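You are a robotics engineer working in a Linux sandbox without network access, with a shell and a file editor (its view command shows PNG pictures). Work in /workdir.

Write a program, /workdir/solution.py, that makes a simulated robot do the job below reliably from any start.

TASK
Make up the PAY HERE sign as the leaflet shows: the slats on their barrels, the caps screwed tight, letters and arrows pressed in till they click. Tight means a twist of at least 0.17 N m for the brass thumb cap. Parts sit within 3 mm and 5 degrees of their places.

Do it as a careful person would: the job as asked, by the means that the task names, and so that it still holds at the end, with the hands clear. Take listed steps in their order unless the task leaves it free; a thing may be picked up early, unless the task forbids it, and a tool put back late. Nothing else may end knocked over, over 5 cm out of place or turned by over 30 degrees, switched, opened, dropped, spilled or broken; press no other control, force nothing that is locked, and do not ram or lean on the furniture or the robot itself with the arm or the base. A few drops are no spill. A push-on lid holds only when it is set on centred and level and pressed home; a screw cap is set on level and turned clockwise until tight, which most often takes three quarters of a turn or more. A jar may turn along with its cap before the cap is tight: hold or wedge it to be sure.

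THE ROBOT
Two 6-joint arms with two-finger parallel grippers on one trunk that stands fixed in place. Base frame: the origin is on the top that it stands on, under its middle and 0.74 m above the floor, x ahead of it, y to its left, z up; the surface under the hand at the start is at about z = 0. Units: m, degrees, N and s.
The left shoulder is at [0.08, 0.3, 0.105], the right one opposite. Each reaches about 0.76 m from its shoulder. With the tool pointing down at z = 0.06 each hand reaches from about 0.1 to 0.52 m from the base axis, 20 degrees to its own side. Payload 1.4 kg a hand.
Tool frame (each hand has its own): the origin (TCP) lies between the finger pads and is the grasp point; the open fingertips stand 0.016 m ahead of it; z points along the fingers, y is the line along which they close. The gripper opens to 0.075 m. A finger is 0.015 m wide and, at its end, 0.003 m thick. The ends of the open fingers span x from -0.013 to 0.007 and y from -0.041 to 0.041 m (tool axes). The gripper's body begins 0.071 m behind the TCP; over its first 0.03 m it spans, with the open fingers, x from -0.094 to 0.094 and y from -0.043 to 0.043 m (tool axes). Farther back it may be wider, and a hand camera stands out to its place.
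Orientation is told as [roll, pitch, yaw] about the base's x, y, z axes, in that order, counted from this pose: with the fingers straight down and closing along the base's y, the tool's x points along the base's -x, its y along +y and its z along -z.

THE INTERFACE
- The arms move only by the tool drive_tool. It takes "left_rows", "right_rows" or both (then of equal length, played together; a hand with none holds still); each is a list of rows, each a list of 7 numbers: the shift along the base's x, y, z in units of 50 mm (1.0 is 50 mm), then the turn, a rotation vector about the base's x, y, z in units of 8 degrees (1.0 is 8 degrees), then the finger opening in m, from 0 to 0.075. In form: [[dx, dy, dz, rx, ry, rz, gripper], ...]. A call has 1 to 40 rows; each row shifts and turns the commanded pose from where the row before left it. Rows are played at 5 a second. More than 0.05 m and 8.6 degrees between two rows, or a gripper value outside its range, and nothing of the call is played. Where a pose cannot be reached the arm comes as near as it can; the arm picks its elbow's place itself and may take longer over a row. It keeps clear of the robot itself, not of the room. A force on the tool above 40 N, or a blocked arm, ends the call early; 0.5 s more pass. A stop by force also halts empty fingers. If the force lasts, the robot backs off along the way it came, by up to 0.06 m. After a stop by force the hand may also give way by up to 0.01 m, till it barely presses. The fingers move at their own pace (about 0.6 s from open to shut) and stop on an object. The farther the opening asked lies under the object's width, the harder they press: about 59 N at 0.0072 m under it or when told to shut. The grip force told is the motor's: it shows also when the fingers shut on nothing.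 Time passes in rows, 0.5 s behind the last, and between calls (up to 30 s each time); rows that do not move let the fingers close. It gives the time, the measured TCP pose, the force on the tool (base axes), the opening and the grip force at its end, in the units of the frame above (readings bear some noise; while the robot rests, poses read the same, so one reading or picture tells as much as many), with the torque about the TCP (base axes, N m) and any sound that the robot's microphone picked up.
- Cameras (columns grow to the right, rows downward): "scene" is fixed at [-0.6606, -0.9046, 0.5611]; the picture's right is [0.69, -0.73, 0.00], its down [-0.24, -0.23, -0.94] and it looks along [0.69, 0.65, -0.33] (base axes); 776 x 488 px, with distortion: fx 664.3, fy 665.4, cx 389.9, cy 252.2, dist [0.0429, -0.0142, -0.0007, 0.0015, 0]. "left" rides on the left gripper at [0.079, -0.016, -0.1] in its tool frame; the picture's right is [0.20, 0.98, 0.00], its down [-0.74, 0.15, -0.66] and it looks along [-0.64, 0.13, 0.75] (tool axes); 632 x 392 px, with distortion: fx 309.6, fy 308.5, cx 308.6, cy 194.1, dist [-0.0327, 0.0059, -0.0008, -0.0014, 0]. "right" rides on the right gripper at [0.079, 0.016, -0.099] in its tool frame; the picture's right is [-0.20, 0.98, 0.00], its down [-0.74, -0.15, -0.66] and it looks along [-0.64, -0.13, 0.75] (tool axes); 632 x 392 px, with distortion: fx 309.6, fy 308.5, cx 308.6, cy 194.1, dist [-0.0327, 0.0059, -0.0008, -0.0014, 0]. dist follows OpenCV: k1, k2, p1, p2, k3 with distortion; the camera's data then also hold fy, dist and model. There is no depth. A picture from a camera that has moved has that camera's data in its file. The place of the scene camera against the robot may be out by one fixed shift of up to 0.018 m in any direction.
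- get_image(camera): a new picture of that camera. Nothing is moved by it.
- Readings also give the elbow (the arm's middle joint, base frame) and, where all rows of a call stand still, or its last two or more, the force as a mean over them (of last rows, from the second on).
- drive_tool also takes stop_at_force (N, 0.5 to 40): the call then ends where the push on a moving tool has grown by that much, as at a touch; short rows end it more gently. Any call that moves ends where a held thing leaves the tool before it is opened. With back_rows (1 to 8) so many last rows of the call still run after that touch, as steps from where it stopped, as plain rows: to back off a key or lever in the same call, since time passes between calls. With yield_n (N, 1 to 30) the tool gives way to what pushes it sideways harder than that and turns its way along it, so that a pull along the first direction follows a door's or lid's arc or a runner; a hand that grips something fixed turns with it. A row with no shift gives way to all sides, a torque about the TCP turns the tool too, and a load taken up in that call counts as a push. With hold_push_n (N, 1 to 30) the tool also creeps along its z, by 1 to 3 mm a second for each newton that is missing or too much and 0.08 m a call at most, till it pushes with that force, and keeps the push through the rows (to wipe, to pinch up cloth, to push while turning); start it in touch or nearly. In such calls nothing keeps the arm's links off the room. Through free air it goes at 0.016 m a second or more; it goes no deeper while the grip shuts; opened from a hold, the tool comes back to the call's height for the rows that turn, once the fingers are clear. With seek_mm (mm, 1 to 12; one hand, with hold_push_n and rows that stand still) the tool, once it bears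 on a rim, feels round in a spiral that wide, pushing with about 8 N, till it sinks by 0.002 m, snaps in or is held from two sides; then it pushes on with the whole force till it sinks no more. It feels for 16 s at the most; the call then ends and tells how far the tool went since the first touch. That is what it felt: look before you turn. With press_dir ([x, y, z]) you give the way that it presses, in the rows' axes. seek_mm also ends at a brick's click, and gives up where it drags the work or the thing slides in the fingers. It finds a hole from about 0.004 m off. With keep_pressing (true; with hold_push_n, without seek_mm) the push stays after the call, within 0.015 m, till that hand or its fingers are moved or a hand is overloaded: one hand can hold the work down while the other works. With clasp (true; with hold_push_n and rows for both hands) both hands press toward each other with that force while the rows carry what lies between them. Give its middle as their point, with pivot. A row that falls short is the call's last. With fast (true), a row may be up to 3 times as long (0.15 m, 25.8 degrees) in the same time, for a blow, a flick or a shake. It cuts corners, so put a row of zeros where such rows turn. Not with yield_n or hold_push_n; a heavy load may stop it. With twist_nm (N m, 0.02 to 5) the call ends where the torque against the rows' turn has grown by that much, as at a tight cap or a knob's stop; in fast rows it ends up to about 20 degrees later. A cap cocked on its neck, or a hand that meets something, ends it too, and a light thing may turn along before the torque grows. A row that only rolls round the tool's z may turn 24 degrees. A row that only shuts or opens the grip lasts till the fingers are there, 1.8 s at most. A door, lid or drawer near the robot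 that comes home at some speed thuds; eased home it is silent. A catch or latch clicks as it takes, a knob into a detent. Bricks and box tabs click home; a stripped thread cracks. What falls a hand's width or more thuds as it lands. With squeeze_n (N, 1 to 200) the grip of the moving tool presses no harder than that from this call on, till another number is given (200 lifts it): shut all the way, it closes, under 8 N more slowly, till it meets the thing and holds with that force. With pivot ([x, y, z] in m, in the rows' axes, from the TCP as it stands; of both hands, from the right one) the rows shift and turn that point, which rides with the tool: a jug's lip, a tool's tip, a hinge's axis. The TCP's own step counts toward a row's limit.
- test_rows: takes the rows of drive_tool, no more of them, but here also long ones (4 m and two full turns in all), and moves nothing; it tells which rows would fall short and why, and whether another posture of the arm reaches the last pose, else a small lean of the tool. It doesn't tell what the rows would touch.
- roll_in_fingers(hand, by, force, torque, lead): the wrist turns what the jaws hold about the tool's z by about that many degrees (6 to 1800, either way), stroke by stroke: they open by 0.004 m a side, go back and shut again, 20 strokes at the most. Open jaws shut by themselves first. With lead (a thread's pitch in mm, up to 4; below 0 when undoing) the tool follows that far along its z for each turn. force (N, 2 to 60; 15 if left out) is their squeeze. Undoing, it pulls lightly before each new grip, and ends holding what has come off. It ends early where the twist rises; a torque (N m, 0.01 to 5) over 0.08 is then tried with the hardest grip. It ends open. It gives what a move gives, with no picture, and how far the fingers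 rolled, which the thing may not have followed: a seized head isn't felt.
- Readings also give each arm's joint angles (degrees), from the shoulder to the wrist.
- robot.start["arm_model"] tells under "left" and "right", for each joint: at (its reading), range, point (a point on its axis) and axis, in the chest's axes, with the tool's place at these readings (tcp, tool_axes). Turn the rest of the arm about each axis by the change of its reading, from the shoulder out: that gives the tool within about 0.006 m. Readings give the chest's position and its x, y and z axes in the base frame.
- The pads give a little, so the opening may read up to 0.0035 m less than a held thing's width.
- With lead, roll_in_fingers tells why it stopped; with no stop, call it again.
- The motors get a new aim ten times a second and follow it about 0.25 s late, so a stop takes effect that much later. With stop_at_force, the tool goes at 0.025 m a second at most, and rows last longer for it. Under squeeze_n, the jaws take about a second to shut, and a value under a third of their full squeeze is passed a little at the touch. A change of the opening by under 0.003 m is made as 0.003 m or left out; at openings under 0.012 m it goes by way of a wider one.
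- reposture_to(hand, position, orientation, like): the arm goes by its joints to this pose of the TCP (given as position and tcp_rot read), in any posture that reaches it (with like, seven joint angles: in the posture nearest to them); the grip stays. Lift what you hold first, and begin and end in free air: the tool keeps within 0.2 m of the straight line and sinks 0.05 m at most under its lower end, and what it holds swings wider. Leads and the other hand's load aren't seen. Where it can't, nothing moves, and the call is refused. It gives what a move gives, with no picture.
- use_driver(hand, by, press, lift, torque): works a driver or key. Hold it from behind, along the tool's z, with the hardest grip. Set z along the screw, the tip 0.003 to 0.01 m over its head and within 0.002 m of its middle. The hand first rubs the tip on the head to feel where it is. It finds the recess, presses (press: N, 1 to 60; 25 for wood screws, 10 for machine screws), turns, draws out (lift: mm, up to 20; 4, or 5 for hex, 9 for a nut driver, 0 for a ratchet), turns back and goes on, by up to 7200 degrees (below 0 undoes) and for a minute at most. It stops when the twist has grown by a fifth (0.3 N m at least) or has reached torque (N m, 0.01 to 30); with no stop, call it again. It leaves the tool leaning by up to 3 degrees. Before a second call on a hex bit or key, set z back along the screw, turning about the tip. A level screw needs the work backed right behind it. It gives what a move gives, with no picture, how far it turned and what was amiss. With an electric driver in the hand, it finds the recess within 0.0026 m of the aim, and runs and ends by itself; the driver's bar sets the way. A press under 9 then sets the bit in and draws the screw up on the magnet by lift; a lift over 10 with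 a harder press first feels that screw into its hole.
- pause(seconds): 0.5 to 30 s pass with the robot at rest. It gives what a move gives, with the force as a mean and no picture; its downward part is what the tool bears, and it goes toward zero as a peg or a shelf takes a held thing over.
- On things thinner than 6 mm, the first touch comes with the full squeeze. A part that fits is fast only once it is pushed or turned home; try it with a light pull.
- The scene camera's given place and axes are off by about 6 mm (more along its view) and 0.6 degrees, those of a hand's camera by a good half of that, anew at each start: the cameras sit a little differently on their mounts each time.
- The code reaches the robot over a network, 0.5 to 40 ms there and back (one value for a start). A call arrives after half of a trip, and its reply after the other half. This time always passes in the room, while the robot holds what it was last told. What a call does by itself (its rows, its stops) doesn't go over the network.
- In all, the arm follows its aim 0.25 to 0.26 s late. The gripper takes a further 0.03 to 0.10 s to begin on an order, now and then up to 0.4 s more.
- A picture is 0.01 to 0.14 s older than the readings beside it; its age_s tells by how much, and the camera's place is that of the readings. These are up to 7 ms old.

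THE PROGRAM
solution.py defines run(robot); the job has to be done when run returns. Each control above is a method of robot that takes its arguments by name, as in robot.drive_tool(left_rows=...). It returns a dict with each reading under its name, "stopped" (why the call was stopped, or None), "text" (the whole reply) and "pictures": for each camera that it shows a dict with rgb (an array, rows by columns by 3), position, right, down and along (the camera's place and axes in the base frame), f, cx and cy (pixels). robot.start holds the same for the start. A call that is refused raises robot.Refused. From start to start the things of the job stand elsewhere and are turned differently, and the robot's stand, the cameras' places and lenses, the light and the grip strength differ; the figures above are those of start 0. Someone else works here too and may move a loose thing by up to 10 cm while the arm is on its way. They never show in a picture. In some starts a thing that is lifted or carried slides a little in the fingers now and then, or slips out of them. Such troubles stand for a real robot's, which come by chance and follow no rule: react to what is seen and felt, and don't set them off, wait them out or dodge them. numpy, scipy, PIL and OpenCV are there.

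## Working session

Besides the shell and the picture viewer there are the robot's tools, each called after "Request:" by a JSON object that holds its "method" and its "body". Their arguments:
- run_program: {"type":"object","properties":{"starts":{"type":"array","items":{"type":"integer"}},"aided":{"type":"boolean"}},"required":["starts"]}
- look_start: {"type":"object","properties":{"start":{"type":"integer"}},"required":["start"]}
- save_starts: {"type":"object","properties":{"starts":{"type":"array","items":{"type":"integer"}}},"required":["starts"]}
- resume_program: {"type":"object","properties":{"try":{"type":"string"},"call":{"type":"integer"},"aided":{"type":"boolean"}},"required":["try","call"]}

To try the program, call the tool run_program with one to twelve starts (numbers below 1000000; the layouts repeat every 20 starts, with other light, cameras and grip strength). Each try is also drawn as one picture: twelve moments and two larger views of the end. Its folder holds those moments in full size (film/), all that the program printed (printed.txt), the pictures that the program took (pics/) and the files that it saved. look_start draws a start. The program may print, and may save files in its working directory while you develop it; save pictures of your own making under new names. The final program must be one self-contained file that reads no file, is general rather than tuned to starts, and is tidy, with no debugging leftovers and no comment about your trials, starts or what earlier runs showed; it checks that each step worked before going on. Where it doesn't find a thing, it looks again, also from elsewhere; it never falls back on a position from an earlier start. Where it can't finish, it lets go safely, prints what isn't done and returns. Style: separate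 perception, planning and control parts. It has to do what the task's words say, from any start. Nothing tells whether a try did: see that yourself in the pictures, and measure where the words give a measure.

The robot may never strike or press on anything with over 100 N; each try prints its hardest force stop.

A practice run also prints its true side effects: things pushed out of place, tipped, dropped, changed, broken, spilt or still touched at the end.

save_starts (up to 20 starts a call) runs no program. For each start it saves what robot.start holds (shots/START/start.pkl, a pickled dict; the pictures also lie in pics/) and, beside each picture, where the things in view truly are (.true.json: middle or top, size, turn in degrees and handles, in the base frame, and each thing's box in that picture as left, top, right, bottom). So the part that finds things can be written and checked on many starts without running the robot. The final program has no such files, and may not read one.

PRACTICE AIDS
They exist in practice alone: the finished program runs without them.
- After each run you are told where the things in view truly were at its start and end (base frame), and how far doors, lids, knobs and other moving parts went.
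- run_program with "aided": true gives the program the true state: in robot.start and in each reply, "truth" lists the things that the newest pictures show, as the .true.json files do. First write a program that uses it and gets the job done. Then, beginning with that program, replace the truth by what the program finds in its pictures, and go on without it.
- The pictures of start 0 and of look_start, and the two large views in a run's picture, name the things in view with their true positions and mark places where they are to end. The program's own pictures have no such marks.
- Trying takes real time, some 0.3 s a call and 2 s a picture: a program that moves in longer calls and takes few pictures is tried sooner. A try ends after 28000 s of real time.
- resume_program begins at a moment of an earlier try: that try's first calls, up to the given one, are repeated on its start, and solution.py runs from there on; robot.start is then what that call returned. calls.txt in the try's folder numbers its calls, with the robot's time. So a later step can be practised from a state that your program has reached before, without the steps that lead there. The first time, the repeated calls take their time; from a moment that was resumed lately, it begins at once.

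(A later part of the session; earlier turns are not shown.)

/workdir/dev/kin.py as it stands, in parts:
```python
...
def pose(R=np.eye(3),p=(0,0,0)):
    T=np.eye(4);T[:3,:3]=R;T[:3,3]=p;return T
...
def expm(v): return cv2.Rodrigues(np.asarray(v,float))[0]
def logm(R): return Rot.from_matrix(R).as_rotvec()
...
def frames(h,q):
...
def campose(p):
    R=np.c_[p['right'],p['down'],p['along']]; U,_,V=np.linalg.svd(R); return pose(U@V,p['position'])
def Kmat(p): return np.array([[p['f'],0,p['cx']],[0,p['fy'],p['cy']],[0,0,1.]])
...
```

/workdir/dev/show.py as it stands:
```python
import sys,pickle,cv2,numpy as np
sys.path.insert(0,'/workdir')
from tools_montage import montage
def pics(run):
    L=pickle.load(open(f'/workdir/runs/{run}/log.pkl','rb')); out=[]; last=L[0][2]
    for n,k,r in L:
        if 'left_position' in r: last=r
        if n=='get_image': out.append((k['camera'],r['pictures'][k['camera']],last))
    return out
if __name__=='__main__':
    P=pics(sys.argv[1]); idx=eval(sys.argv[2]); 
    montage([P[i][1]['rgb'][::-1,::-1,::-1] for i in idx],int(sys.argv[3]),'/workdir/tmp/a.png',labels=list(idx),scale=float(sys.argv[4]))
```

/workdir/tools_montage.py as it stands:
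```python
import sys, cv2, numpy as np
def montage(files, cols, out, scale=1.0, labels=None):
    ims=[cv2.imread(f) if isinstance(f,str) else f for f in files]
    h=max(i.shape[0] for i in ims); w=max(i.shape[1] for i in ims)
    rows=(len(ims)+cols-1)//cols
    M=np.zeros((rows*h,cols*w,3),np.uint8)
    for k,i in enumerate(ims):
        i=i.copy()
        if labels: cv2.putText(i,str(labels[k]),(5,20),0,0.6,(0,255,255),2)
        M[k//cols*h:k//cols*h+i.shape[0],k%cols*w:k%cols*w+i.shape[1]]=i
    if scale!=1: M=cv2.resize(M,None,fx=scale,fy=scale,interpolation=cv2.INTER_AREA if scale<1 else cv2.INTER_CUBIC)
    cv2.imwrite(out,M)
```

View /workdir/tmp/a.png

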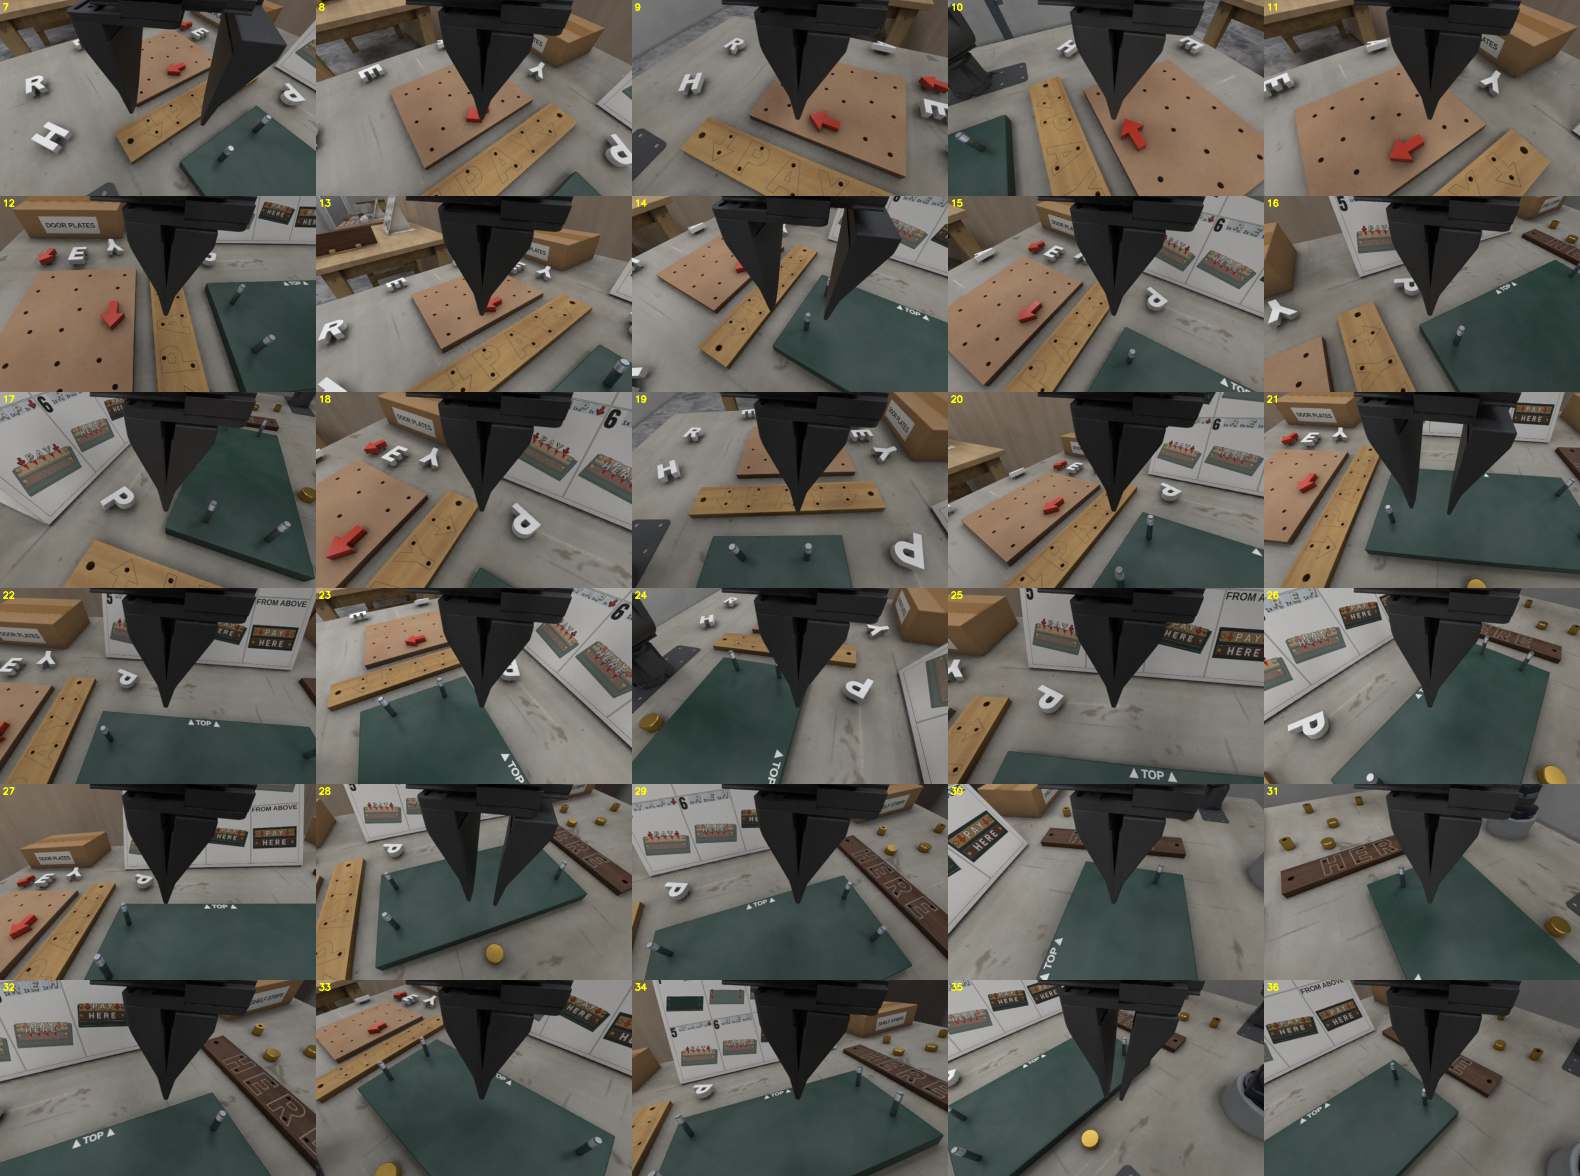

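```bash
cd /workdir/dev; cat > sfm.py <<'E'
import sys; from kin import *; from show import pics
from scipy.optimize import least_squares
from scipy.sparse import lil_matrix
np.set_printoptions(precision=2,suppress=True,linewidth=170)
def proj(p,T,X):
    Y=(X-T[:3,3])@T[:3,:3]; z=np.maximum(Y[...,2],1e-3); x=Y[...,0]/z;y=Y[...,1]/z
    k1,k2,p1,p2,_=p['dist']; r=np.minimum(x*x+y*y,4); g=1+k1*r+k2*r*r
    return np.stack([p['f']*(x*g+2*p1*x*y+p2*(r+2*x*x))+p['cx'],p['fy']*(y*g+p1*(r+2*y*y)+2*p2*x*y)+p['cy']],-1)
def undist(p,uv): return cv2.undistortPointsIter(np.array(uv,float).reshape(-1,1,2),Kmat(p),np.array(p['dist']),None,None,(3,20,1e-9)).reshape(-1,2)
def feats(p,T,gm,res=0.0007,z=0.006):
    c=T[:3,3]; xs=np.arange(c[0]-0.42,c[0]+0.42,res); ys=np.arange(c[1]-0.42,c[1]+0.42,res)
    X=np.stack([*np.meshgrid(xs,ys),np.full((len(ys),len(xs)),z)],-1)
    uv=proj(p,T,X).astype(np.float32); 
    dep=(X-c)@T[:3,2]; rr=np.linalg.norm(X-c,axis=-1)
    val=(cv2.remap(gm,uv[...,0],uv[...,1],0)>0)&(dep>0.03)&(rr<1.9*c[2])&(X[...,0]<0.56)
    g=cv2.remap(cv2.cvtColor(p['rgb'],cv2.COLOR_RGB2GRAY),uv[...,0],uv[...,1],cv2.INTER_CUBIC)
    m=cv2.erode(val.astype(np.uint8),np.ones((15,15)))
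    s=cv2.SIFT_create(contrastThreshold=0.012,edgeThreshold=5); k=s.detect(g,m)
    seen=set();k2=[]
    for a in k:
        if a.size<3.5 or a.size>22 or a.pt in seen: continue
        seen.add(a.pt); a.angle=0; k2.append(a)
    if not k2: return np.zeros((0,2)),np.zeros((0,2)),np.zeros((0,128),np.float32),np.zeros(0)
    k,d=s.compute(g,k2); xy=(np.array([a.pt for a in k])-0.25)*res+[xs[0],ys[0]]
    return xy,proj(p,T,np.c_[xy,np.full(len(xy),z)]),d,np.array([a.size for a in k])
def build(run):
    P=pics(run); F=[]
    for h,p,r in P:
        g=cv2.GaussianBlur(p['rgb'].max(2),(0,0),1.5); hsv=p['rgb'].astype(int); ch=cv2.GaussianBlur((hsv.max(2)-hsv.min(2)).astype(np.float32),(0,0),2)
        dark=((g<75)&(ch<10)).astype(np.uint8); n,l=cv2.connectedComponents(cv2.morphologyEx(dark,cv2.MORPH_OPEN,np.ones((5,5))))
        gm=cv2.dilate(np.isin(l,[a for a in set(l[-3,200:420]) if a]).astype(np.uint8),np.ones((9,9)))
        F.append(feats(p,campose(p),1-gm))
    par={}
    def find(a):
        while par.setdefault(a,a)!=a: par[a]=par[par[a]]; a=par[a]
        return a
    bf=cv2.BFMatcher()
    for i in range(len(P)):
        for j in range(i):
            a,b=F[i],F[j]
            if len(a[0])<5 or len(b[0])<5: continue
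            mask=((np.linalg.norm(a[0][:,None]-b[0],axis=2)<0.05)&(abs(np.log(a[3][:,None]/b[3]))<0.3))
            Dm=np.sqrt(np.maximum(0,(a[2]**2).sum(1)[:,None]+(b[2]**2).sum(1)-2*a[2]@b[2].T))+1e4*~mask
            o=np.argsort(Dm,1)[:,:2]; d1=Dm[np.arange(len(o)),o[:,0]]; d2=Dm[np.arange(len(o)),o[:,1]]
            g=np.where((d1<230)&(d1<0.85*d2)&(Dm.argmin(0)[o[:,0]]==np.arange(len(o))))[0]
            if len(g)<8: continue
            H,inl=cv2.findHomography(a[0][g]*1000,b[0][o[g,0]]*1000,cv2.RANSAC,2.5)
            if H is None or inl.sum()<8: continue
            for k in g[inl.ravel()>0]: par[find((i,k))]=find((j,o[k,0]))
    tr={}
    for a in list(par): tr.setdefault(find(a),[]).append(a)
    tr=[t for t in tr.values() if len(t)>=3 and len({a[0] for a in t})==len(t)]
    obs=[(i,n,*undist(P[i][1],F[i][1][k])[0]) for n,t in enumerate(tr) for i,k in t]
    X0=np.array([[*np.mean([F[i][0][k] for i,k in t],0),0.006] for t in tr])
    pickle.dump((np.array(obs),X0),open(f'/workdir/tmp/{run}.sfm','wb'))
    print(run,len(tr),len(obs),np.bincount(np.array(obs)[:,0].astype(int),minlength=len(P)))
if __name__=='__main__':
    for r in sys.argv[1:]: build(r)
E
time (python3 sfm.py 005_start12 005_start3 & python3 sfm.py 005_start8 005_start9; wait)
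python3 - <<'E'
from sfm import *
for run in ('005_start12','005_start3'):
  P=pics(run)
  for h in SIDE:
    M=np.array([inv(tcp(r,h))@campose(p) for a,p,r in P if a==h])
    print(h,M[:,:3,3].mean(0)*1000,M[:,:3,3].std(0)*1000, Rot.from_matrix(M[:,:3,:3]).mean().as_rotvec()/D, P[0][1]['dist'])
E
```

```text
005_start12 427 2251 [26  8 21 16  1 10  8 31 27 13  9 12 27 25 52 39 27  9 30 23 39 41 41 48 18 24 33 32 20 78 15 26 61  0 18 38 16 52 21 15 40 50 36  0  0 36 13 66 58 26 21  0 34 36 57 31
 12 24  0 15  8 43 81 44  0  0  8 23 37 16 43 26 30 36 37 35  5 51 16 36 50 21]
005_start3 421 2415 [37  9  0  0 11 13 56 50 39 16  0 17 16 62 52 27 20 19  7 16 36 48 51 27 24 30 31 33 36 58 37 40 43 38 40 29 52 44 27 24 11 18 17 20  0  9  9  5 32 26  0  0  3 32 33 27
 38 36 26 26 32 44 34 70 24 21 47 22 55 75 41 48 40 14 64 19 32 41 25 29 39 16]
005_start8 414 2266 [ 3  2  0  0  2 56 21  6 74 20  0 61  2 21 43 28 31 14 10 15  9 15 74 24 15 39 38 30 13 60 55 13 38 39 23 33 65 16 26 33  6 10 10 10  0  0 10 10 32 32  0  0 11 45 20 51
 50 39 29 27 21 48 44 67 33 35 47 45 48 66 52 40 21  5 48 42 29 29 10 30 27 20]
005_start9 630 3067 [ 14   5  21  12   7   4   0  26  40   4   0   8  29  30  41  42  39  12  24  28  43  32  49  33  17  39  23  37  39  86   9  44  65   0  32  30  22  57  37  20  35 101
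  94   0   0 101  50 105  94  87  63   0  62  64 109  76  52  61   6  51  31  80  92  66   0   0  15  22  39  19  47  25  38  47  28  24   0  39  21  47  45  31]
left [ 78.76 -16.14 -98.85] [0.52 0.46 0.18] [-34.37 -27.88  74.65] [-0.03  0.01 -0.   -0.    0.  ]
right [ 78.84  16.54 -98.93] [0.35 0.36 0.18] [-29.5  -36.15  96.78] [-0.03  0.01 -0.   -0.    0.  ]
left [ 79.28 -16.31 -99.07] [0.34 0.35 0.13] [-34.29 -27.94  74.69] [-0.03  0.01 -0.   -0.    0.  ]
right [ 79.18  16.42 -99.14] [0.27 0.31 0.13] [-29.44 -36.24  96.8 ] [-0.03  0.01 -0.   -0.    0.  ]
real	1m41.:00s
user	3m10.774s
sys	0m8.763s
```

```bash
cd /workdir/dev; cat > ba.py <<'E'
import sys; from sfm import *
import scipy.sparse as sp, scipy.sparse.linalg as spl
def tw(v): return pose(expm(v[3:]),v[:3])
def untw(T): return np.r_[T[:3,3],logm(T[:3,:3])]
def mounts(P):
    out={}
    for h in SIDE:
        M=np.array([inv(tcp(r,h))@campose(p) for a,p,r in P if a==h]); out[h]=pose(Rot.from_matrix(M[:,:3,:3]).mean().as_matrix(),M[:,:3,3].mean(0))
    return out
MASS=[(1,1.2,(0.13,0,0)),(2,0.8,(0.12,0,0)),(3,0.4,(0.04,0,0)),(4,0.35,(0.03,0,0)),(5,0.7,(0.08,0,-0.01))]
AX=[2,1,1,1,2,0]
def grav(h,q):
    F=frames(h,q); t=np.zeros(6)
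    for k,m,c in MASS:
        x=F[k][:3,:3]@c+F[k][:3,3]
        for j in range(k+1): t[j]+=np.cross(x-F[j][:3,3],[0,0,-9.81*m])@F[j][:3,AX[j]]
    return t
def model(h,q,th,M,ex):
    return fk(h,q+th[:6]+th[6:12]*ex[0]+th[12:18]*ex[1])@M@tw(th[18:24])
NP=24
SIG=np.r_[[3*D]*6,[1*D]*6,[0.5*D]*6,[0.003]*3,[0.7*D]*3]
def solve(run,sp_=0.002,sr=0.5*D,sig=SIG,model=model,quiet=False):
    P=pics(run); obs,X=pickle.load(open(f'/workdir/tmp/{run}.sfm','rb')); M=mounts(P); n=len(P); NP=len(sig)
    H=[a for a,_,_ in P]; Q=[ik(h,campose(p)@inv(M[h])) for h,p,r in P]
    EX=[(grav(H[i],Q[i]),np.tanh((Q[i]-Q[i-1])/(1*D))) for i in range(n)]
    ci=obs[:,0].astype(int);pi=obs[:,1].astype(int);uv=obs[:,2:]; X=X.copy()
    th={h:np.zeros(NP) for h in SIDE}; C=np.array([campose(p) for _,p,_ in P]); W=np.r_[[1/sp_]*3,[1/sr]*3]
    N=6*n+2*NP+3*len(X)
    for it in range(25):
        R=C[ci,:3,:3]; Y=np.einsum('nji,nj->ni',R,X[pi]-C[ci,:3,3]); r=(Y[:,:2]/Y[:,2:]-uv)*310/0.35
        e=np.linalg.norm(r,axis=1); w=1/np.sqrt(1+(e/(2 if it>6 else 20))**2)
        Jp=np.zeros((len(Y),2,3));Jp[:,0,0]=Jp[:,1,1]=1/Y[:,2];Jp[:,:,2]=-Y[:,:2]/Y[:,2:]**2; Jp*=(310/0.35*w)[:,None,None]
        S=np.zeros((len(Y),3,3));S[:,0,1]=-Y[:,2];S[:,0,2]=Y[:,1];S[:,1,0]=Y[:,2];S[:,1,2]=-Y[:,0];S[:,2,0]=-Y[:,1];S[:,2,1]=Y[:,0]
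        Jv=np.concatenate([-Jp,Jp@S,Jp@R.transpose(0,2,1)],2)
        cols=np.c_[6*ci[:,None]+np.arange(6),6*n+2*NP+3*pi[:,None]+np.arange(3)]
        A=sp.csr_matrix((Jv.ravel(),(np.repeat(np.arange(2*len(Y)),9),np.repeat(cols,2,0).ravel())),(2*len(Y),N)); b=[(r*w[:,None]).ravel()]
        B=np.zeros((6*n+2*NP,6*n+2*NP)); res=[]
        for i in range(n):
            h=H[i]; f=lambda t:untw(inv(model(h,Q[i],t,M[h],EX[i]))@C[i]); r0=f(th[h]); res.append(r0)
            o=6*n+NP*(h=='right'); B[6*i:6*i+6,6*i:6*i+6]=np.diag(W)
            if it%3==0 or True:
              for k in range(NP): t=th[h].copy();t[k]+=1e-5;B[6*i:6*i+6,o+k]=(f(t)-r0)/1e-5*W
            b.append(r0*W)
        B[6*n:,6*n:]=np.diag(1/np.r_[sig,sig]); b.append(np.r_[th['left']/sig,th['right']/sig])
        Z=sp.csr_matrix((np.full(len(X),1/0.02),(np.arange(len(X)),6*n+2*NP+3*np.arange(len(X))+2)),(len(X),N)); b.append((X[:,2]-0.008)/0.02)
        A=sp.vstack([A,sp.hstack([sp.csr_matrix(B),sp.csr_matrix((len(B),3*len(X)))]),Z]).tocsr(); b=np.concatenate(b)
        d=spl.spsolve((A.T@A+sp.eye(N)*1e3).tocsc(),-A.T@b)
        for i in range(n): C[i]=C[i]@tw(d[6*i:6*i+6])
        th['left']+=d[6*n:6*n+NP];th['right']+=d[6*n+NP:6*n+2*NP];X+=d[6*n+2*NP:].reshape(-1,3)
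    res=np.array(res); cnt=np.bincount(ci,weights=e<3,minlength=n); g=cnt>=15
    if not quiet:
      print(run,'px median',np.median(e)*0.35,'inl',(e<3).mean())
      for h in SIDE:
        k=g&(np.array(H)==h); t=th[h]
        print(h,'off',t[:6]/D,'flex',t[6:12]/D,'\n   play',t[12:18]/D,'mount',t[18:21]*1000,t[21:24]/D,t[24:]*1000,'\n   resid',res[k,:3].std(0)*1000,res[k,3:].std(0)/D)
        E=np.array([np.r_[(C[i]@inv(M[h]))[:3,3]-fk(h,Q[i])[:3,3],logm((C[i]@inv(M[h]))[:3,:3]@fk(h,Q[i])[:3,:3].T)] for i in np.where(k)[0]])
        print('   tcp err mean',E.mean(0)[:3]*1000,E.mean(0)[3:]/D,'std',E.std(0)[:3]*1000,E.std(0)[3:]/D)
      print('z hist',np.histogram(X[:,2]*1000,np.arange(-10,30,2))[0])
    return dict(C=C,X=X,th=th,res=res,g=g,Q=Q,H=H,M=M,EX=EX,e=e)
if __name__=='__main__':
    for r in sys.argv[1:]: pickle.dump(solve(r),open(f'/workdir/tmp/{r}.ba','wb'))
E
export OMP_NUM_THREADS=1; time (python3 ba.py 005_start12 005_start3 > ../tmp/o1 & python3 ba.py 005_start8 005_start9 > ../tmp/o2; wait); cat ../tmp/o1 ../tmp/o2
```

```text
005_start12 px median 0.22007822024958465 inl 0.9458018658374056
left off [-0.63  1.46 -2.91  4.45 -0.84 -3.01] flex [ 0.    0.02 -0.12  0.17  0.25 -0.  ] 
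   play [-0.2  -0.02  0.12 -0.04 -0.03  0.03] mount [ 3.2  -0.44 -2.19] [-0.17  0.49 -0.26] [] 
   resid [0.46 1.07 0.62] [0.17 0.14 0.08]
   tcp err mean [-5.22 -3.07 11.44] [-0.49  2.    2.91] std [2.42 3.69 1.76] [1.41 0.59 0.18]
right off [-0.23 -3.34 11.78  3.36 -0.08  0.29] flex [ 0.    0.01 -2.44  8.49 -2.28  0.1 ] 
   play [ 0.4   1.35  0.54  0.77 -0.03 -0.71] mount [-1.1   4.98 -8.14] [-0.94 -0.01  0.16] [] 
   resid [ 6.04  4.81 11.52] [0.97 1.23 0.67]
   tcp err mean [-11.71   0.13  19.96] [ 0.04 -0.44 -0.32] std [ 9.51 17.47  7.85] [0.92 1.15 0.8 ]
z hist [ 4 13 11  6  6  8 12 39 15 20 42 10  9 18 25 26 37 26 14]
005_start3 px median 0.20809133423859033 inl 0.9014492753623189
left off [ 0.23  0.01  7.64  3.11  1.35 -0.15] flex [ 0.    0.08 -1.87  4.89  0.57  0.07] 
   play [-0.14  0.08 -0.15  0.03  0.07  0.28] mount [ 0.82  7.97 -5.35] [-0.48  0.11 -0.07] [] 
   resid [3.28 3.89 6.1 ] [0.79 1.43 0.45]
   tcp err mean [-4.88  5.75 13.58] [1.51 1.66 0.55] std [7.26 7.02 6.12] [1.17 1.47 1.14]
right off [ 0.37  0.9  -3.28  3.96 -1.06 -2.28] flex [ 0.    0.03  0.12  0.16 -0.02  0.01] 
   play [-0.    0.03  0.05  0.06  0.02  0.1 ] mount [-1.46  0.31 -3.24] [-0.12  0.15  0.17] [] 
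   resid [0.78 0.86 1.34] [0.16 0.17 0.17]
   tcp err mean [-4.24 -2.64 11.47] [-0.69  1.61  2.77] std [2.75 3.79 1.59] [1.19 0.68 0.22]
z hist [ 4  5  1  5  1  7  4 39 46 20 21 21  5  6 40 41 21 14 14]
005_start8 px median 0.19652659885300908 inl 0.9368932038834952
left off [ 0.87 -0.69  2.94 -0.98  1.01  1.34] flex [ 0.    0.01 -0.77  2.84 -0.85 -0.  ] 
   play [-0.22  0.56  0.29  0.23  0.27  0.11] mount [ 2.25  4.19 -6.43] [-0.35  0.25 -0.03] [] 
   resid [4.11 3.59 9.36] [0.97 1.21 0.62]
   tcp err mean [ 3.97  5.62 11.81] [ 0.67 -1.85 -0.1 ] std [ 9.24 10.33  5.32] [1.75 1.45 0.87]
right off [ 0.44  0.3  -0.94 -1.43  0.97  0.98] flex [ 0.    0.11 -0.25  0.05 -0.04 -0.  ] 
   play [-0.29 -0.2   0.    0.08 -0.09 -0.03] mount [0.   0.46 1.12] [ 0.15 -0.26 -0.14] [] 
   resid [0.63 0.52 0.98] [0.19 0.22 0.2 ]
   tcp err mean [12.43  6.35  4.42] [ 1.16 -1.96 -0.49] std [5.42 7.99 1.72] [1.51 0.86 0.16]
z hist [ 2  1  3  7  1  6 51 32 27 27  7 11 21 72 25  6 24 11  6]
005_start9 px median 0.23581218048244587 inl 0.8933811542223671
left off [-3.51  1.24 -2.44  3.57 -1.62 -1.93] flex [ 0.   -0.01 -0.44 -0.08  0.31  0.  ] 
   play [-0.23  0.02  0.13 -0.   -0.04 -0.03] mount [-0.48  1.71 -0.51] [ 0.01 -0.01 -0.08] [] 
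   resid [0.7  1.27 1.06] [0.4  0.22 0.21]
   tcp err mean [ -0.41 -18.39  16.  ] [-1.62  0.66 -1.51] std [10.99  5.2   1.97] [0.35 0.65 0.23]
right off [-1.62 -5.41 12.41  8.85  0.29  1.62] flex [ 0.    0.02 -2.55  9.25  0.24  0.15] 
   play [ 0.49  1.53  0.12  0.5  -0.11 -0.26] mount [-2.51  6.26 -9.05] [-0.87 -0.26  0.26] [] 
   resid [ 8.18  8.22 13.  ] [1.71 2.51 0.74]
   tcp err mean [-29.29  -0.98  31.36] [ 0.19  2.36 -3.5 ] std [17.25 33.04  9.5 ] [3.06 2.35 1.68]
z hist [18 15 10 16 22 32 32 30 16 16 23 30 16  6 11 41 30 29  9]
real	0m14.160s
user	0m27.161s
sys	0m0.512s
```

```bash
cd /workdir/dev; python3 - <<'E'
import re
s=open('ba.py').read()
s=s.replace("o=6*n+NP*(h=='right'); B[6*i","W=W0/np.sqrt(1+(np.linalg.norm(r0*W0)/4)**2) if it>2 else W0\n            o=6*n+NP*(h=='right'); B[6*i").replace("W=np.r_[[1/sp_]*3","W0=np.r_[[1/sp_]*3")
s=s.replace("g=cnt>=15","g=(cnt>=15)&(np.linalg.norm(res*W0,axis=1)<6)\n    if not quiet: print('bad',np.where(np.linalg.norm(res*W0,axis=1)>6)[0])")
s=s.replace("Z=sp.csr_matrix((np.full(len(X),1/0.02)","""zs=np.full(len(X),0.02); zt=np.full(len(X),0.008)
        if it>8: zs=np.where(TAB,0.001*np.sqrt(1+(X[:,2]/(0.002 if it>14 else 0.02))**2),1.); zt=zt*0
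        Z=sp.csr_matrix((1/zs""").replace("b.append((X[:,2]-0.008)/0.02)","b.append((X[:,2]-zt)/zs)")
s=s.replace("    N=6*n+2*NP+3*len(X)","""    N=6*n+2*NP+3*len(X); TAB=np.ones(len(X),bool)
    for i,k,a,b_ in obs:
        p=P[int(i)][1]; u,v=proj(p,np.eye(4),np.array([a,b_,1.])).astype(int); pt=p['rgb'][max(v-6,0):v+7,max(u-6,0):u+7].reshape(-1,3).astype(float)
        if (pt.max(1)/(pt.min(1)+1)).max()>1.45 or pt.max()/(pt.min()+1)>1.9: TAB[int(k)]=False
    TAB&=X[:,0]<0.5""")
open('ba.py','w').write(s)
E
export OMP_NUM_THREADS=1; time (python3 ba.py 005_start12 005_start3 > ../tmp/o1 & python3 ba.py 005_start8 005_start9 > ../tmp/o2; wait); cat ../tmp/o1 ../tmp/o2
```

```text
bad [41 42 45 46 47 48 49 50 52 54 56 59 60 61 66]
005_start12 px median 0.20320404565329653 inl 0.9577965348733896
left off [ 0.75  0.13  0.2   1.43 -0.64 -3.  ] flex [0.   0.02 0.03 0.14 0.16 0.  ] 
   play [-0.15 -0.01  0.03 -0.04 -0.15  0.  ] mount [ 3.26 -0.47 -0.04] [-0.27  0.47 -0.31] [] 
   resid [0.57 0.56 0.34] [0.26 0.24 0.28]
   tcp err mean [-6.04  2.87 -1.19] [-0.25  1.12  4.29] std [2.75 5.07 1.01] [1.4  0.59 0.18]
right off [ 0.75 -1.37  1.39 -0.   -0.46 -0.08] flex [ 0.    0.11 -0.25  0.53 -0.11  0.02] 
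   play [ 0.09  0.19  0.12  0.14 -0.28 -0.18] mount [ 0.99 -0.74 -2.21] [-0.59  0.42  0.18] [] 
   resid [3.12 1.89 1.59] [0.2  0.28 0.23]
   tcp err mean [-2.74  1.76  3.99] [ 0.42 -1.16  1.02] std [2.66 3.76 1.23] [0.3  0.49 0.17]
z hist [  0   0   1   0 142 131   3   2   1   3  43  61   4   5  20   7   3   0   0]
bad [ 0  1  4  5  6  7  9 11 13 14 45 46]
005_start3 px median 0.21041029469676475 inl 0.9200828157349896
left off [-0.62  0.28 -0.23  1.01  1.34 -0.39] flex [ 0.    0.02  0.03  0.33  0.2  -0.02] 
   play [-0.11  0.01  0.01 -0.01 -0.06  0.02] mount [0.92 2.13 1.  ] [-0.06  0.12 -0.09] [] 
   resid [0.56 0.86 0.75] [0.18 0.17 0.12]
   tcp err mean [-1.    2.64  0.2 ] [ 1.54  0.5  -0.01] std [1.83 1.76 1.33] [0.57 0.77 0.13]
right off [ 0.28 -0.06 -1.04  1.23 -1.08 -2.07] flex [ 0.    0.04  0.26  0.3   0.05 -0.03] 
   play [-0.09 -0.03  0.03  0.03  0.05 -0.02] mount [-1.14 -0.53 -2.21] [0.   0.18 0.16] [] 
   resid [0.42 0.63 0.52] [0.27 0.25 0.25]
   tcp err mean [-5.38 -3.01  0.73] [-0.7   0.88  2.33] std [3.08 4.57 1.25] [1.18 0.72 0.19]
z hist [ 1  3  3  7 94 81  9  5  5  6 41 64  1  8 28 12  4 14  0]
bad [ 0  4  5  6  8  9 11 13 20 46 52]
005_start8 px median 0.1882031775172286 inl 0.9466019417475728
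left off [ 0.26 -1.12  0.45 -2.55  1.12  1.01] flex [ 0.    0.08 -0.06  0.71 -0.01 -0.  ] 
   play [-0.13  0.02  0.04  0.02  0.03  0.01] mount [ 1.27 -0.14 -1.02] [-0.12  0.07 -0.06] [] 
   resid [0.76 0.89 0.52] [0.11 0.12 0.1 ]
   tcp err mean [9.61 1.98 2.08] [-0.13 -3.18 -0.56] std [1.9  5.14 1.26] [1.42 0.33 0.17]
right off [ 0.42 -0.03  0.16 -3.45  0.69  1.21] flex [ 0.    0.02 -0.03  0.03  0.01  0.01] 
   play [-0.1  -0.03 -0.02  0.   -0.03 -0.03] mount [ 0.41 -0.39  2.32] [ 0.05 -0.06 -0.02] [] 
   resid [0.45 0.39 0.29] [0.1  0.09 0.09]
   tcp err mean [12.17  6.06 -3.42] [ 1.1  -2.66 -0.78] std [4.67 7.22 1.67] [1.51 0.84 0.16]
z hist [  1   1   3   4 100 110   5   5   5   7  59  58   5   4  33   6   5   0   0]
bad [41 42 45 46 47 49 50 52 53 54 56 57 59 60 61 62 63 66 68 69]
005_start9 px median 0.21970402403891254 inl 0.9312031300945549
left off [-1.95  0.56 -0.96  0.03 -1.06 -2.11] flex [ 0.    0.02  0.04  0.11  0.09 -0.03] 
   play [-0.15 -0.01  0.05  0.01 -0.09 -0.01] mount [-0.36 -0.81  1.56] [-0.18 -0.04 -0.14] [] 
   resid [0.59 0.83 0.39] [0.17 0.15 0.16]
   tcp err mean [  1.17 -11.02  -1.14] [-1.02 -0.16  0.22] std [7.05 3.07 0.72] [0.33 0.61 0.22]
right off [-2.28 -3.9   1.59  3.6   0.34 -0.3 ] flex [ 0.    0.28 -0.05  1.48 -0.07 -0.01] 
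   play [ 0.07  0.26  0.16  0.04 -0.49 -0.11] mount [-1.04 -3.08 -4.47] [ 0.27 -0.12 -0.02] [] 
   resid [3.78 2.74 2.77] [0.33 0.2  0.21]
   tcp err mean [-14.19 -17.73   6.3 ] [-1.04  1.96 -1.97] std [ 5.75 15.11  1.03] [1.49 0.49 0.17]
z hist [  0   1   1   6 210 225   5   5   3   0  67  54   7   8  26   4   3   1   0]
real	0m13.095s
user	0m25.174s
sys	0m0.435s
```

```bash
cd /workdir/dev
cat > ortho.py <<'E'
from ba import *
def gmask(p):
    g=cv2.GaussianBlur(p['rgb'].max(2),(0,0),1.5); hsv=p['rgb'].astype(int); ch=cv2.GaussianBlur((hsv.max(2)-hsv.min(2)).astype(np.float32),(0,0),2)
    dark=((g<75)&(ch<9)).astype(np.uint8); n,l=cv2.connectedComponents(cv2.morphologyEx(dark,cv2.MORPH_OPEN,np.ones((5,5))))
    return 1-cv2.dilate(np.isin(l,[a for a in set(l[-3,200:420]) if a]).astype(np.uint8),np.ones((11,11)))
def ortho(run,c,yaw,size,z,res=0.0002,pw=6,only=None):
    P=pics(run);B=pickle.load(open(f'/workdir/tmp/{run}.ba','rb'))
    xs=np.arange(-size[0]/2,size[0]/2+res/2,res);ys=-np.arange(-size[1]/2,size[1]/2+res/2,res)
    X=np.stack([*np.meshgrid(xs,ys),np.zeros((len(ys),len(xs)))],-1)@rz(yaw*D).T+[c[0],c[1],z]
    acc=np.zeros(X.shape);ws=np.zeros(X.shape[:2])
    for i,(h,p,r) in enumerate(P):
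        if not B['g'][i] or (only and h!=only): continue
        T=B['C'][i]; dist=np.linalg.norm(X-T[:3,3],axis=-1)
        if dist.min()>0.33: continue
        uv=proj(p,T,X).astype(np.float32)
        w=cv2.remap(cv2.GaussianBlur(cv2.erode(gmask(p),np.ones((5,5)),borderValue=0).astype(np.float32),(0,0),1),uv[...,0],uv[...,1],1)*((X-T[:3,3])@T[:3,2]>0.05)*(0.2/dist)**pw
        acc+=cv2.remap(p['rgb'],uv[...,0],uv[...,1],cv2.INTER_CUBIC)*w[...,None];ws+=w
    return (acc/np.maximum(ws,1e-9)[...,None]).astype(np.uint8)[...,::-1].copy()
def grid(im,size,res,step=0.01):
    im=im.copy();h,w=im.shape[:2]
    for k in range(-40,41):
        x=int(round((k*step+size[0]/2)/res));y=int(round((size[1]/2-k*step)/res))
        if 0<=x<w: cv2.line(im,(x,0),(x,8),(255,0,0),1); cv2.putText(im,str(int(k*step*1000)),(x-8,20),0,0.35,(255,0,0))
        if 0<=y<h: cv2.line(im,(0,y),(8,y),(255,0,0),1); cv2.putText(im,str(int(k*step*1000)),(10,y+4),0,0.35,(255,0,0))
    return im
E
python3 - <<'E'
from ortho import *
S=(0.32,0.076)
a=ortho('005_start8',(0.380,0.179),0,S,0.012);b=ortho('005_start8',(0.355,-0.268),3,S,0.012)
a2=ortho('005_start3',(0.323,0.115),0,S,0.012,only='left');b2=ortho('005_start3',(0.330,-0.326),0,S,0.012,only='right')
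cv2.imwrite('../tmp/a.png',np.vstack([grid(np.clip(x*1.4,0,255).astype(np.uint8),S,0.0002) for x in (a,b,a2,b2)]))
E
```

```text
(no output)
```

View /workdir/tmp/a.png

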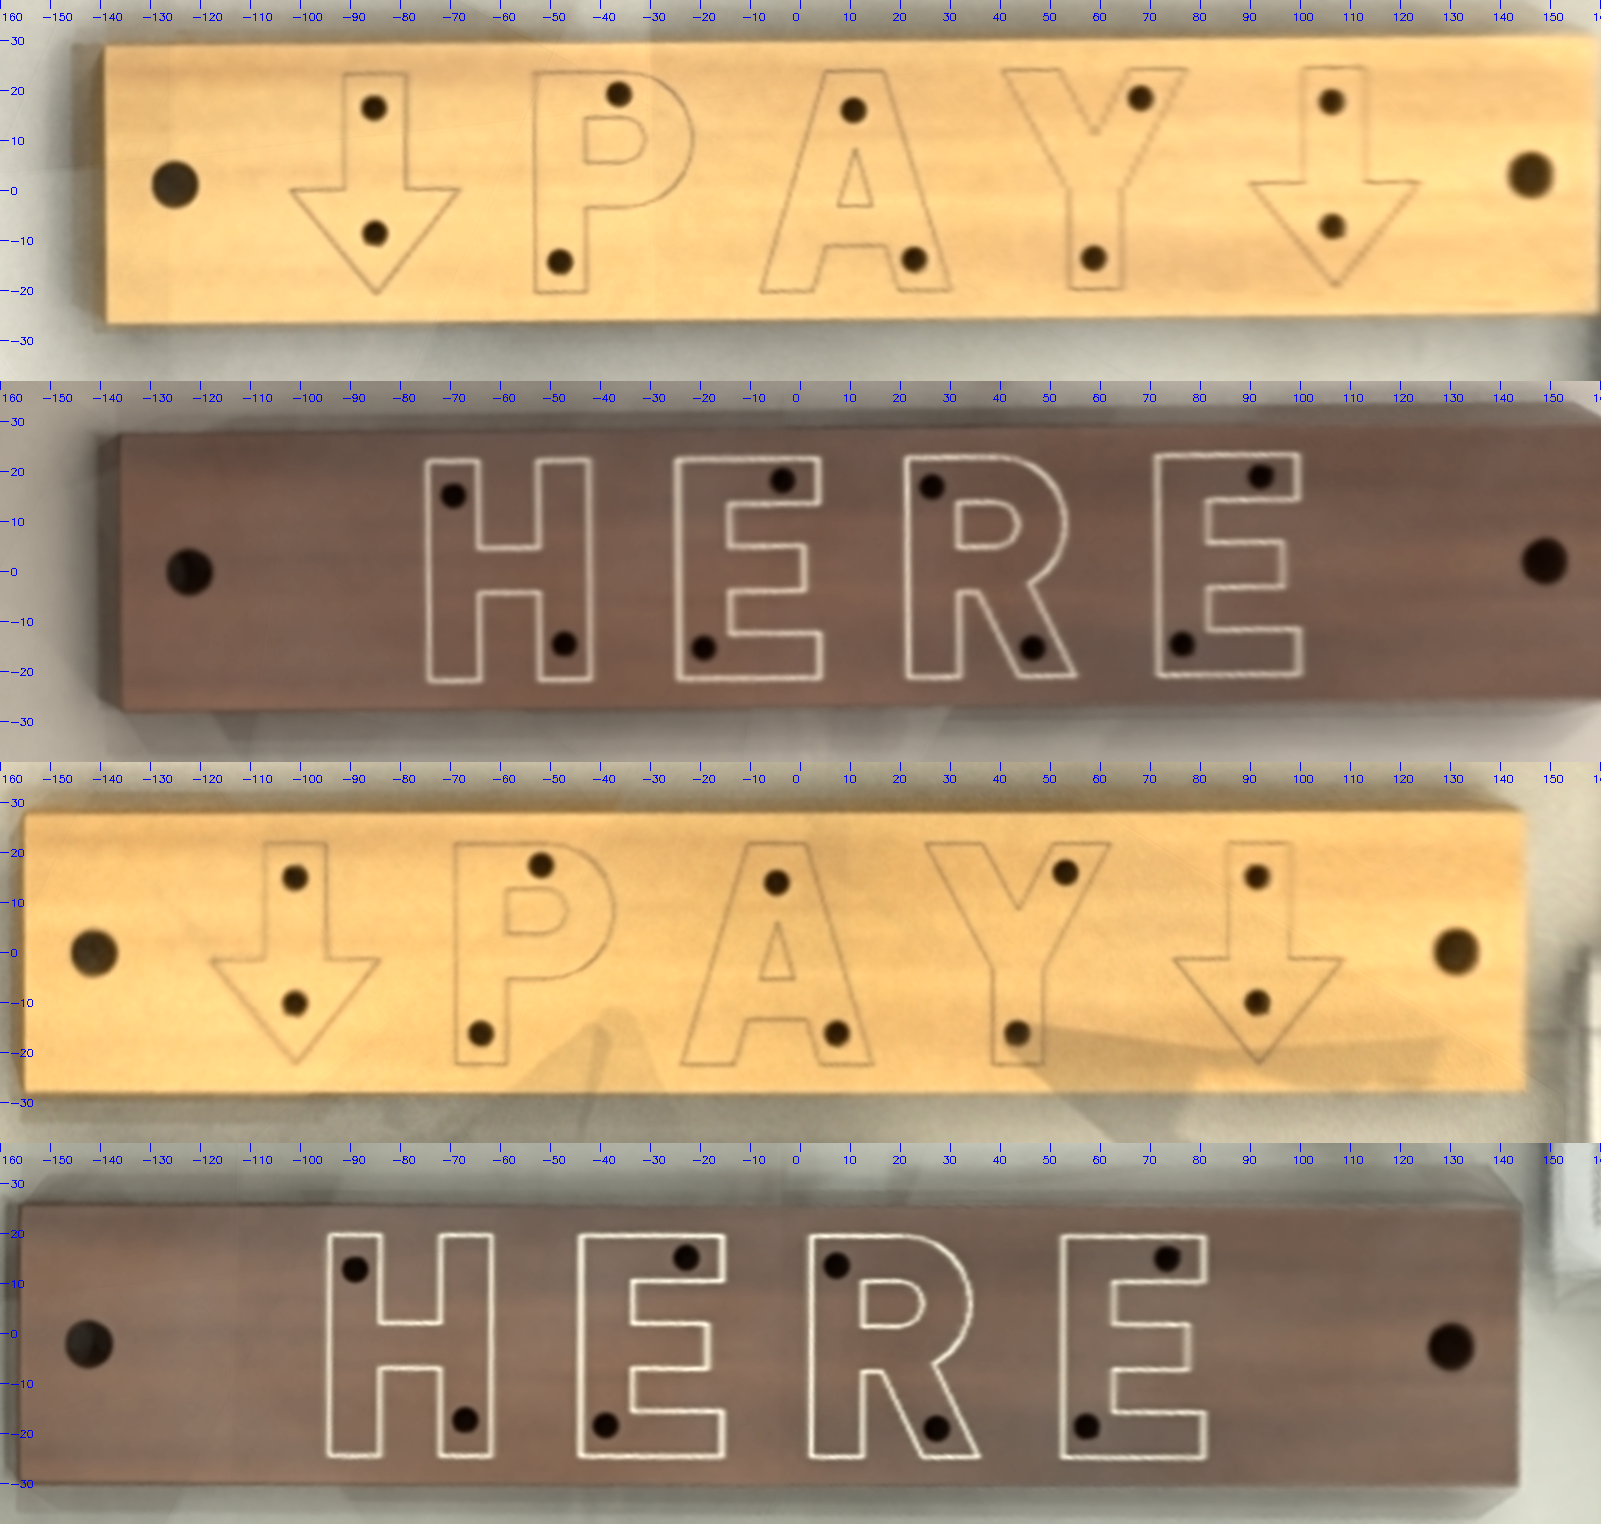

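```bash
cd /workdir/dev; python3 - <<'E'
from ortho import *
S=(0.38,0.2)
a=ortho('005_start12',(0.28,0.2),-90,S,0.018,res=0.0005,only='left');b=ortho('005_start12',(0.28,0.2),-90,S,0.058,res=0.0005,only='left')
a2=ortho('005_start3',(0.28,-0.11),-90,S,0.018,res=0.0005);b2=ortho('005_start3',(0.28,-0.11),-90,S,0.062,res=0.0005)
c=ortho('005_start12',(0.36,0.58),-90,S,0.012,res=0.0005,only='left');d=ortho('005_start8',(0.35,0.33),-90,S,0.012,res=0.0005,only='left')
montage=__import__('show').montage
montage([grid(np.clip(x*1.4,0,255).astype(np.uint8),S,0.0005,0.02) for x in (a,b,a2,b2,c,d)],2,'../tmp/a.png')
E
python3 - <<'E'
import sys; sys.path.insert(0,'/workdir/dev')
from ortho import *
from show import montage
def crops(run,X,n=4,s=0.035):
    P=pics(run);B=pickle.load(open(f'/workdir/tmp/{run}.ba','rb')); out=[]
    for i in np.argsort([np.linalg.norm(T[:3,3]-X) for T in B['C']]):
        p=P[i][1];T=B['C'][i]; d=X-T[:3,3]; L=np.linalg.norm(d); d/=L
        if d@T[:3,2]<0.6: continue
        r=np.cross(d,[0,0,1]);r/=np.linalg.norm(r);dn=np.cross(d,r)
        g=np.linspace(-s,s,250); Y=X+g[None,:,None]*r+g[:,None,None]*dn; uv=proj(p,T,Y).astype(np.float32)
        if cv2.remap(gmask(p),uv[...,0],uv[...,1],0).mean()<0.93: continue
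        im=np.clip(cv2.remap(p['rgb'],uv[...,0],uv[...,1],cv2.INTER_CUBIC)[...,::-1]*1.15,0,255).astype(np.uint8)
        cv2.putText(im,f'{np.degrees(np.arccos(-d[2])):.0f}deg {L*1000:.0f}',(3,12),0,0.4,(0,255,255)); out.append(im)
        if len(out)==n: break
    return out+[np.zeros((250,250,3),np.uint8)]*(n-len(out))
ims=crops('005_start12',np.array([0.421,0.349,0.012]),3)+crops('005_start3',np.array([0.334,0.418,0.012]),3)+crops('005_start3',np.array([0.46,0.234,0.012]),3)+crops('005_start3',np.array([0.464,0.32,0.012]),3)+crops('005_start8',np.array([0.290,-0.352,0.01]),3,0.025)+crops('005_start3',np.array([0.424,-0.43,0.01]),3,0.025)+crops('005_start12',np.array([0.245,0.338,0.04]),6)
montage(ims,6,'/workdir/tmp/b.png')
E
```

```text
(no output)
```

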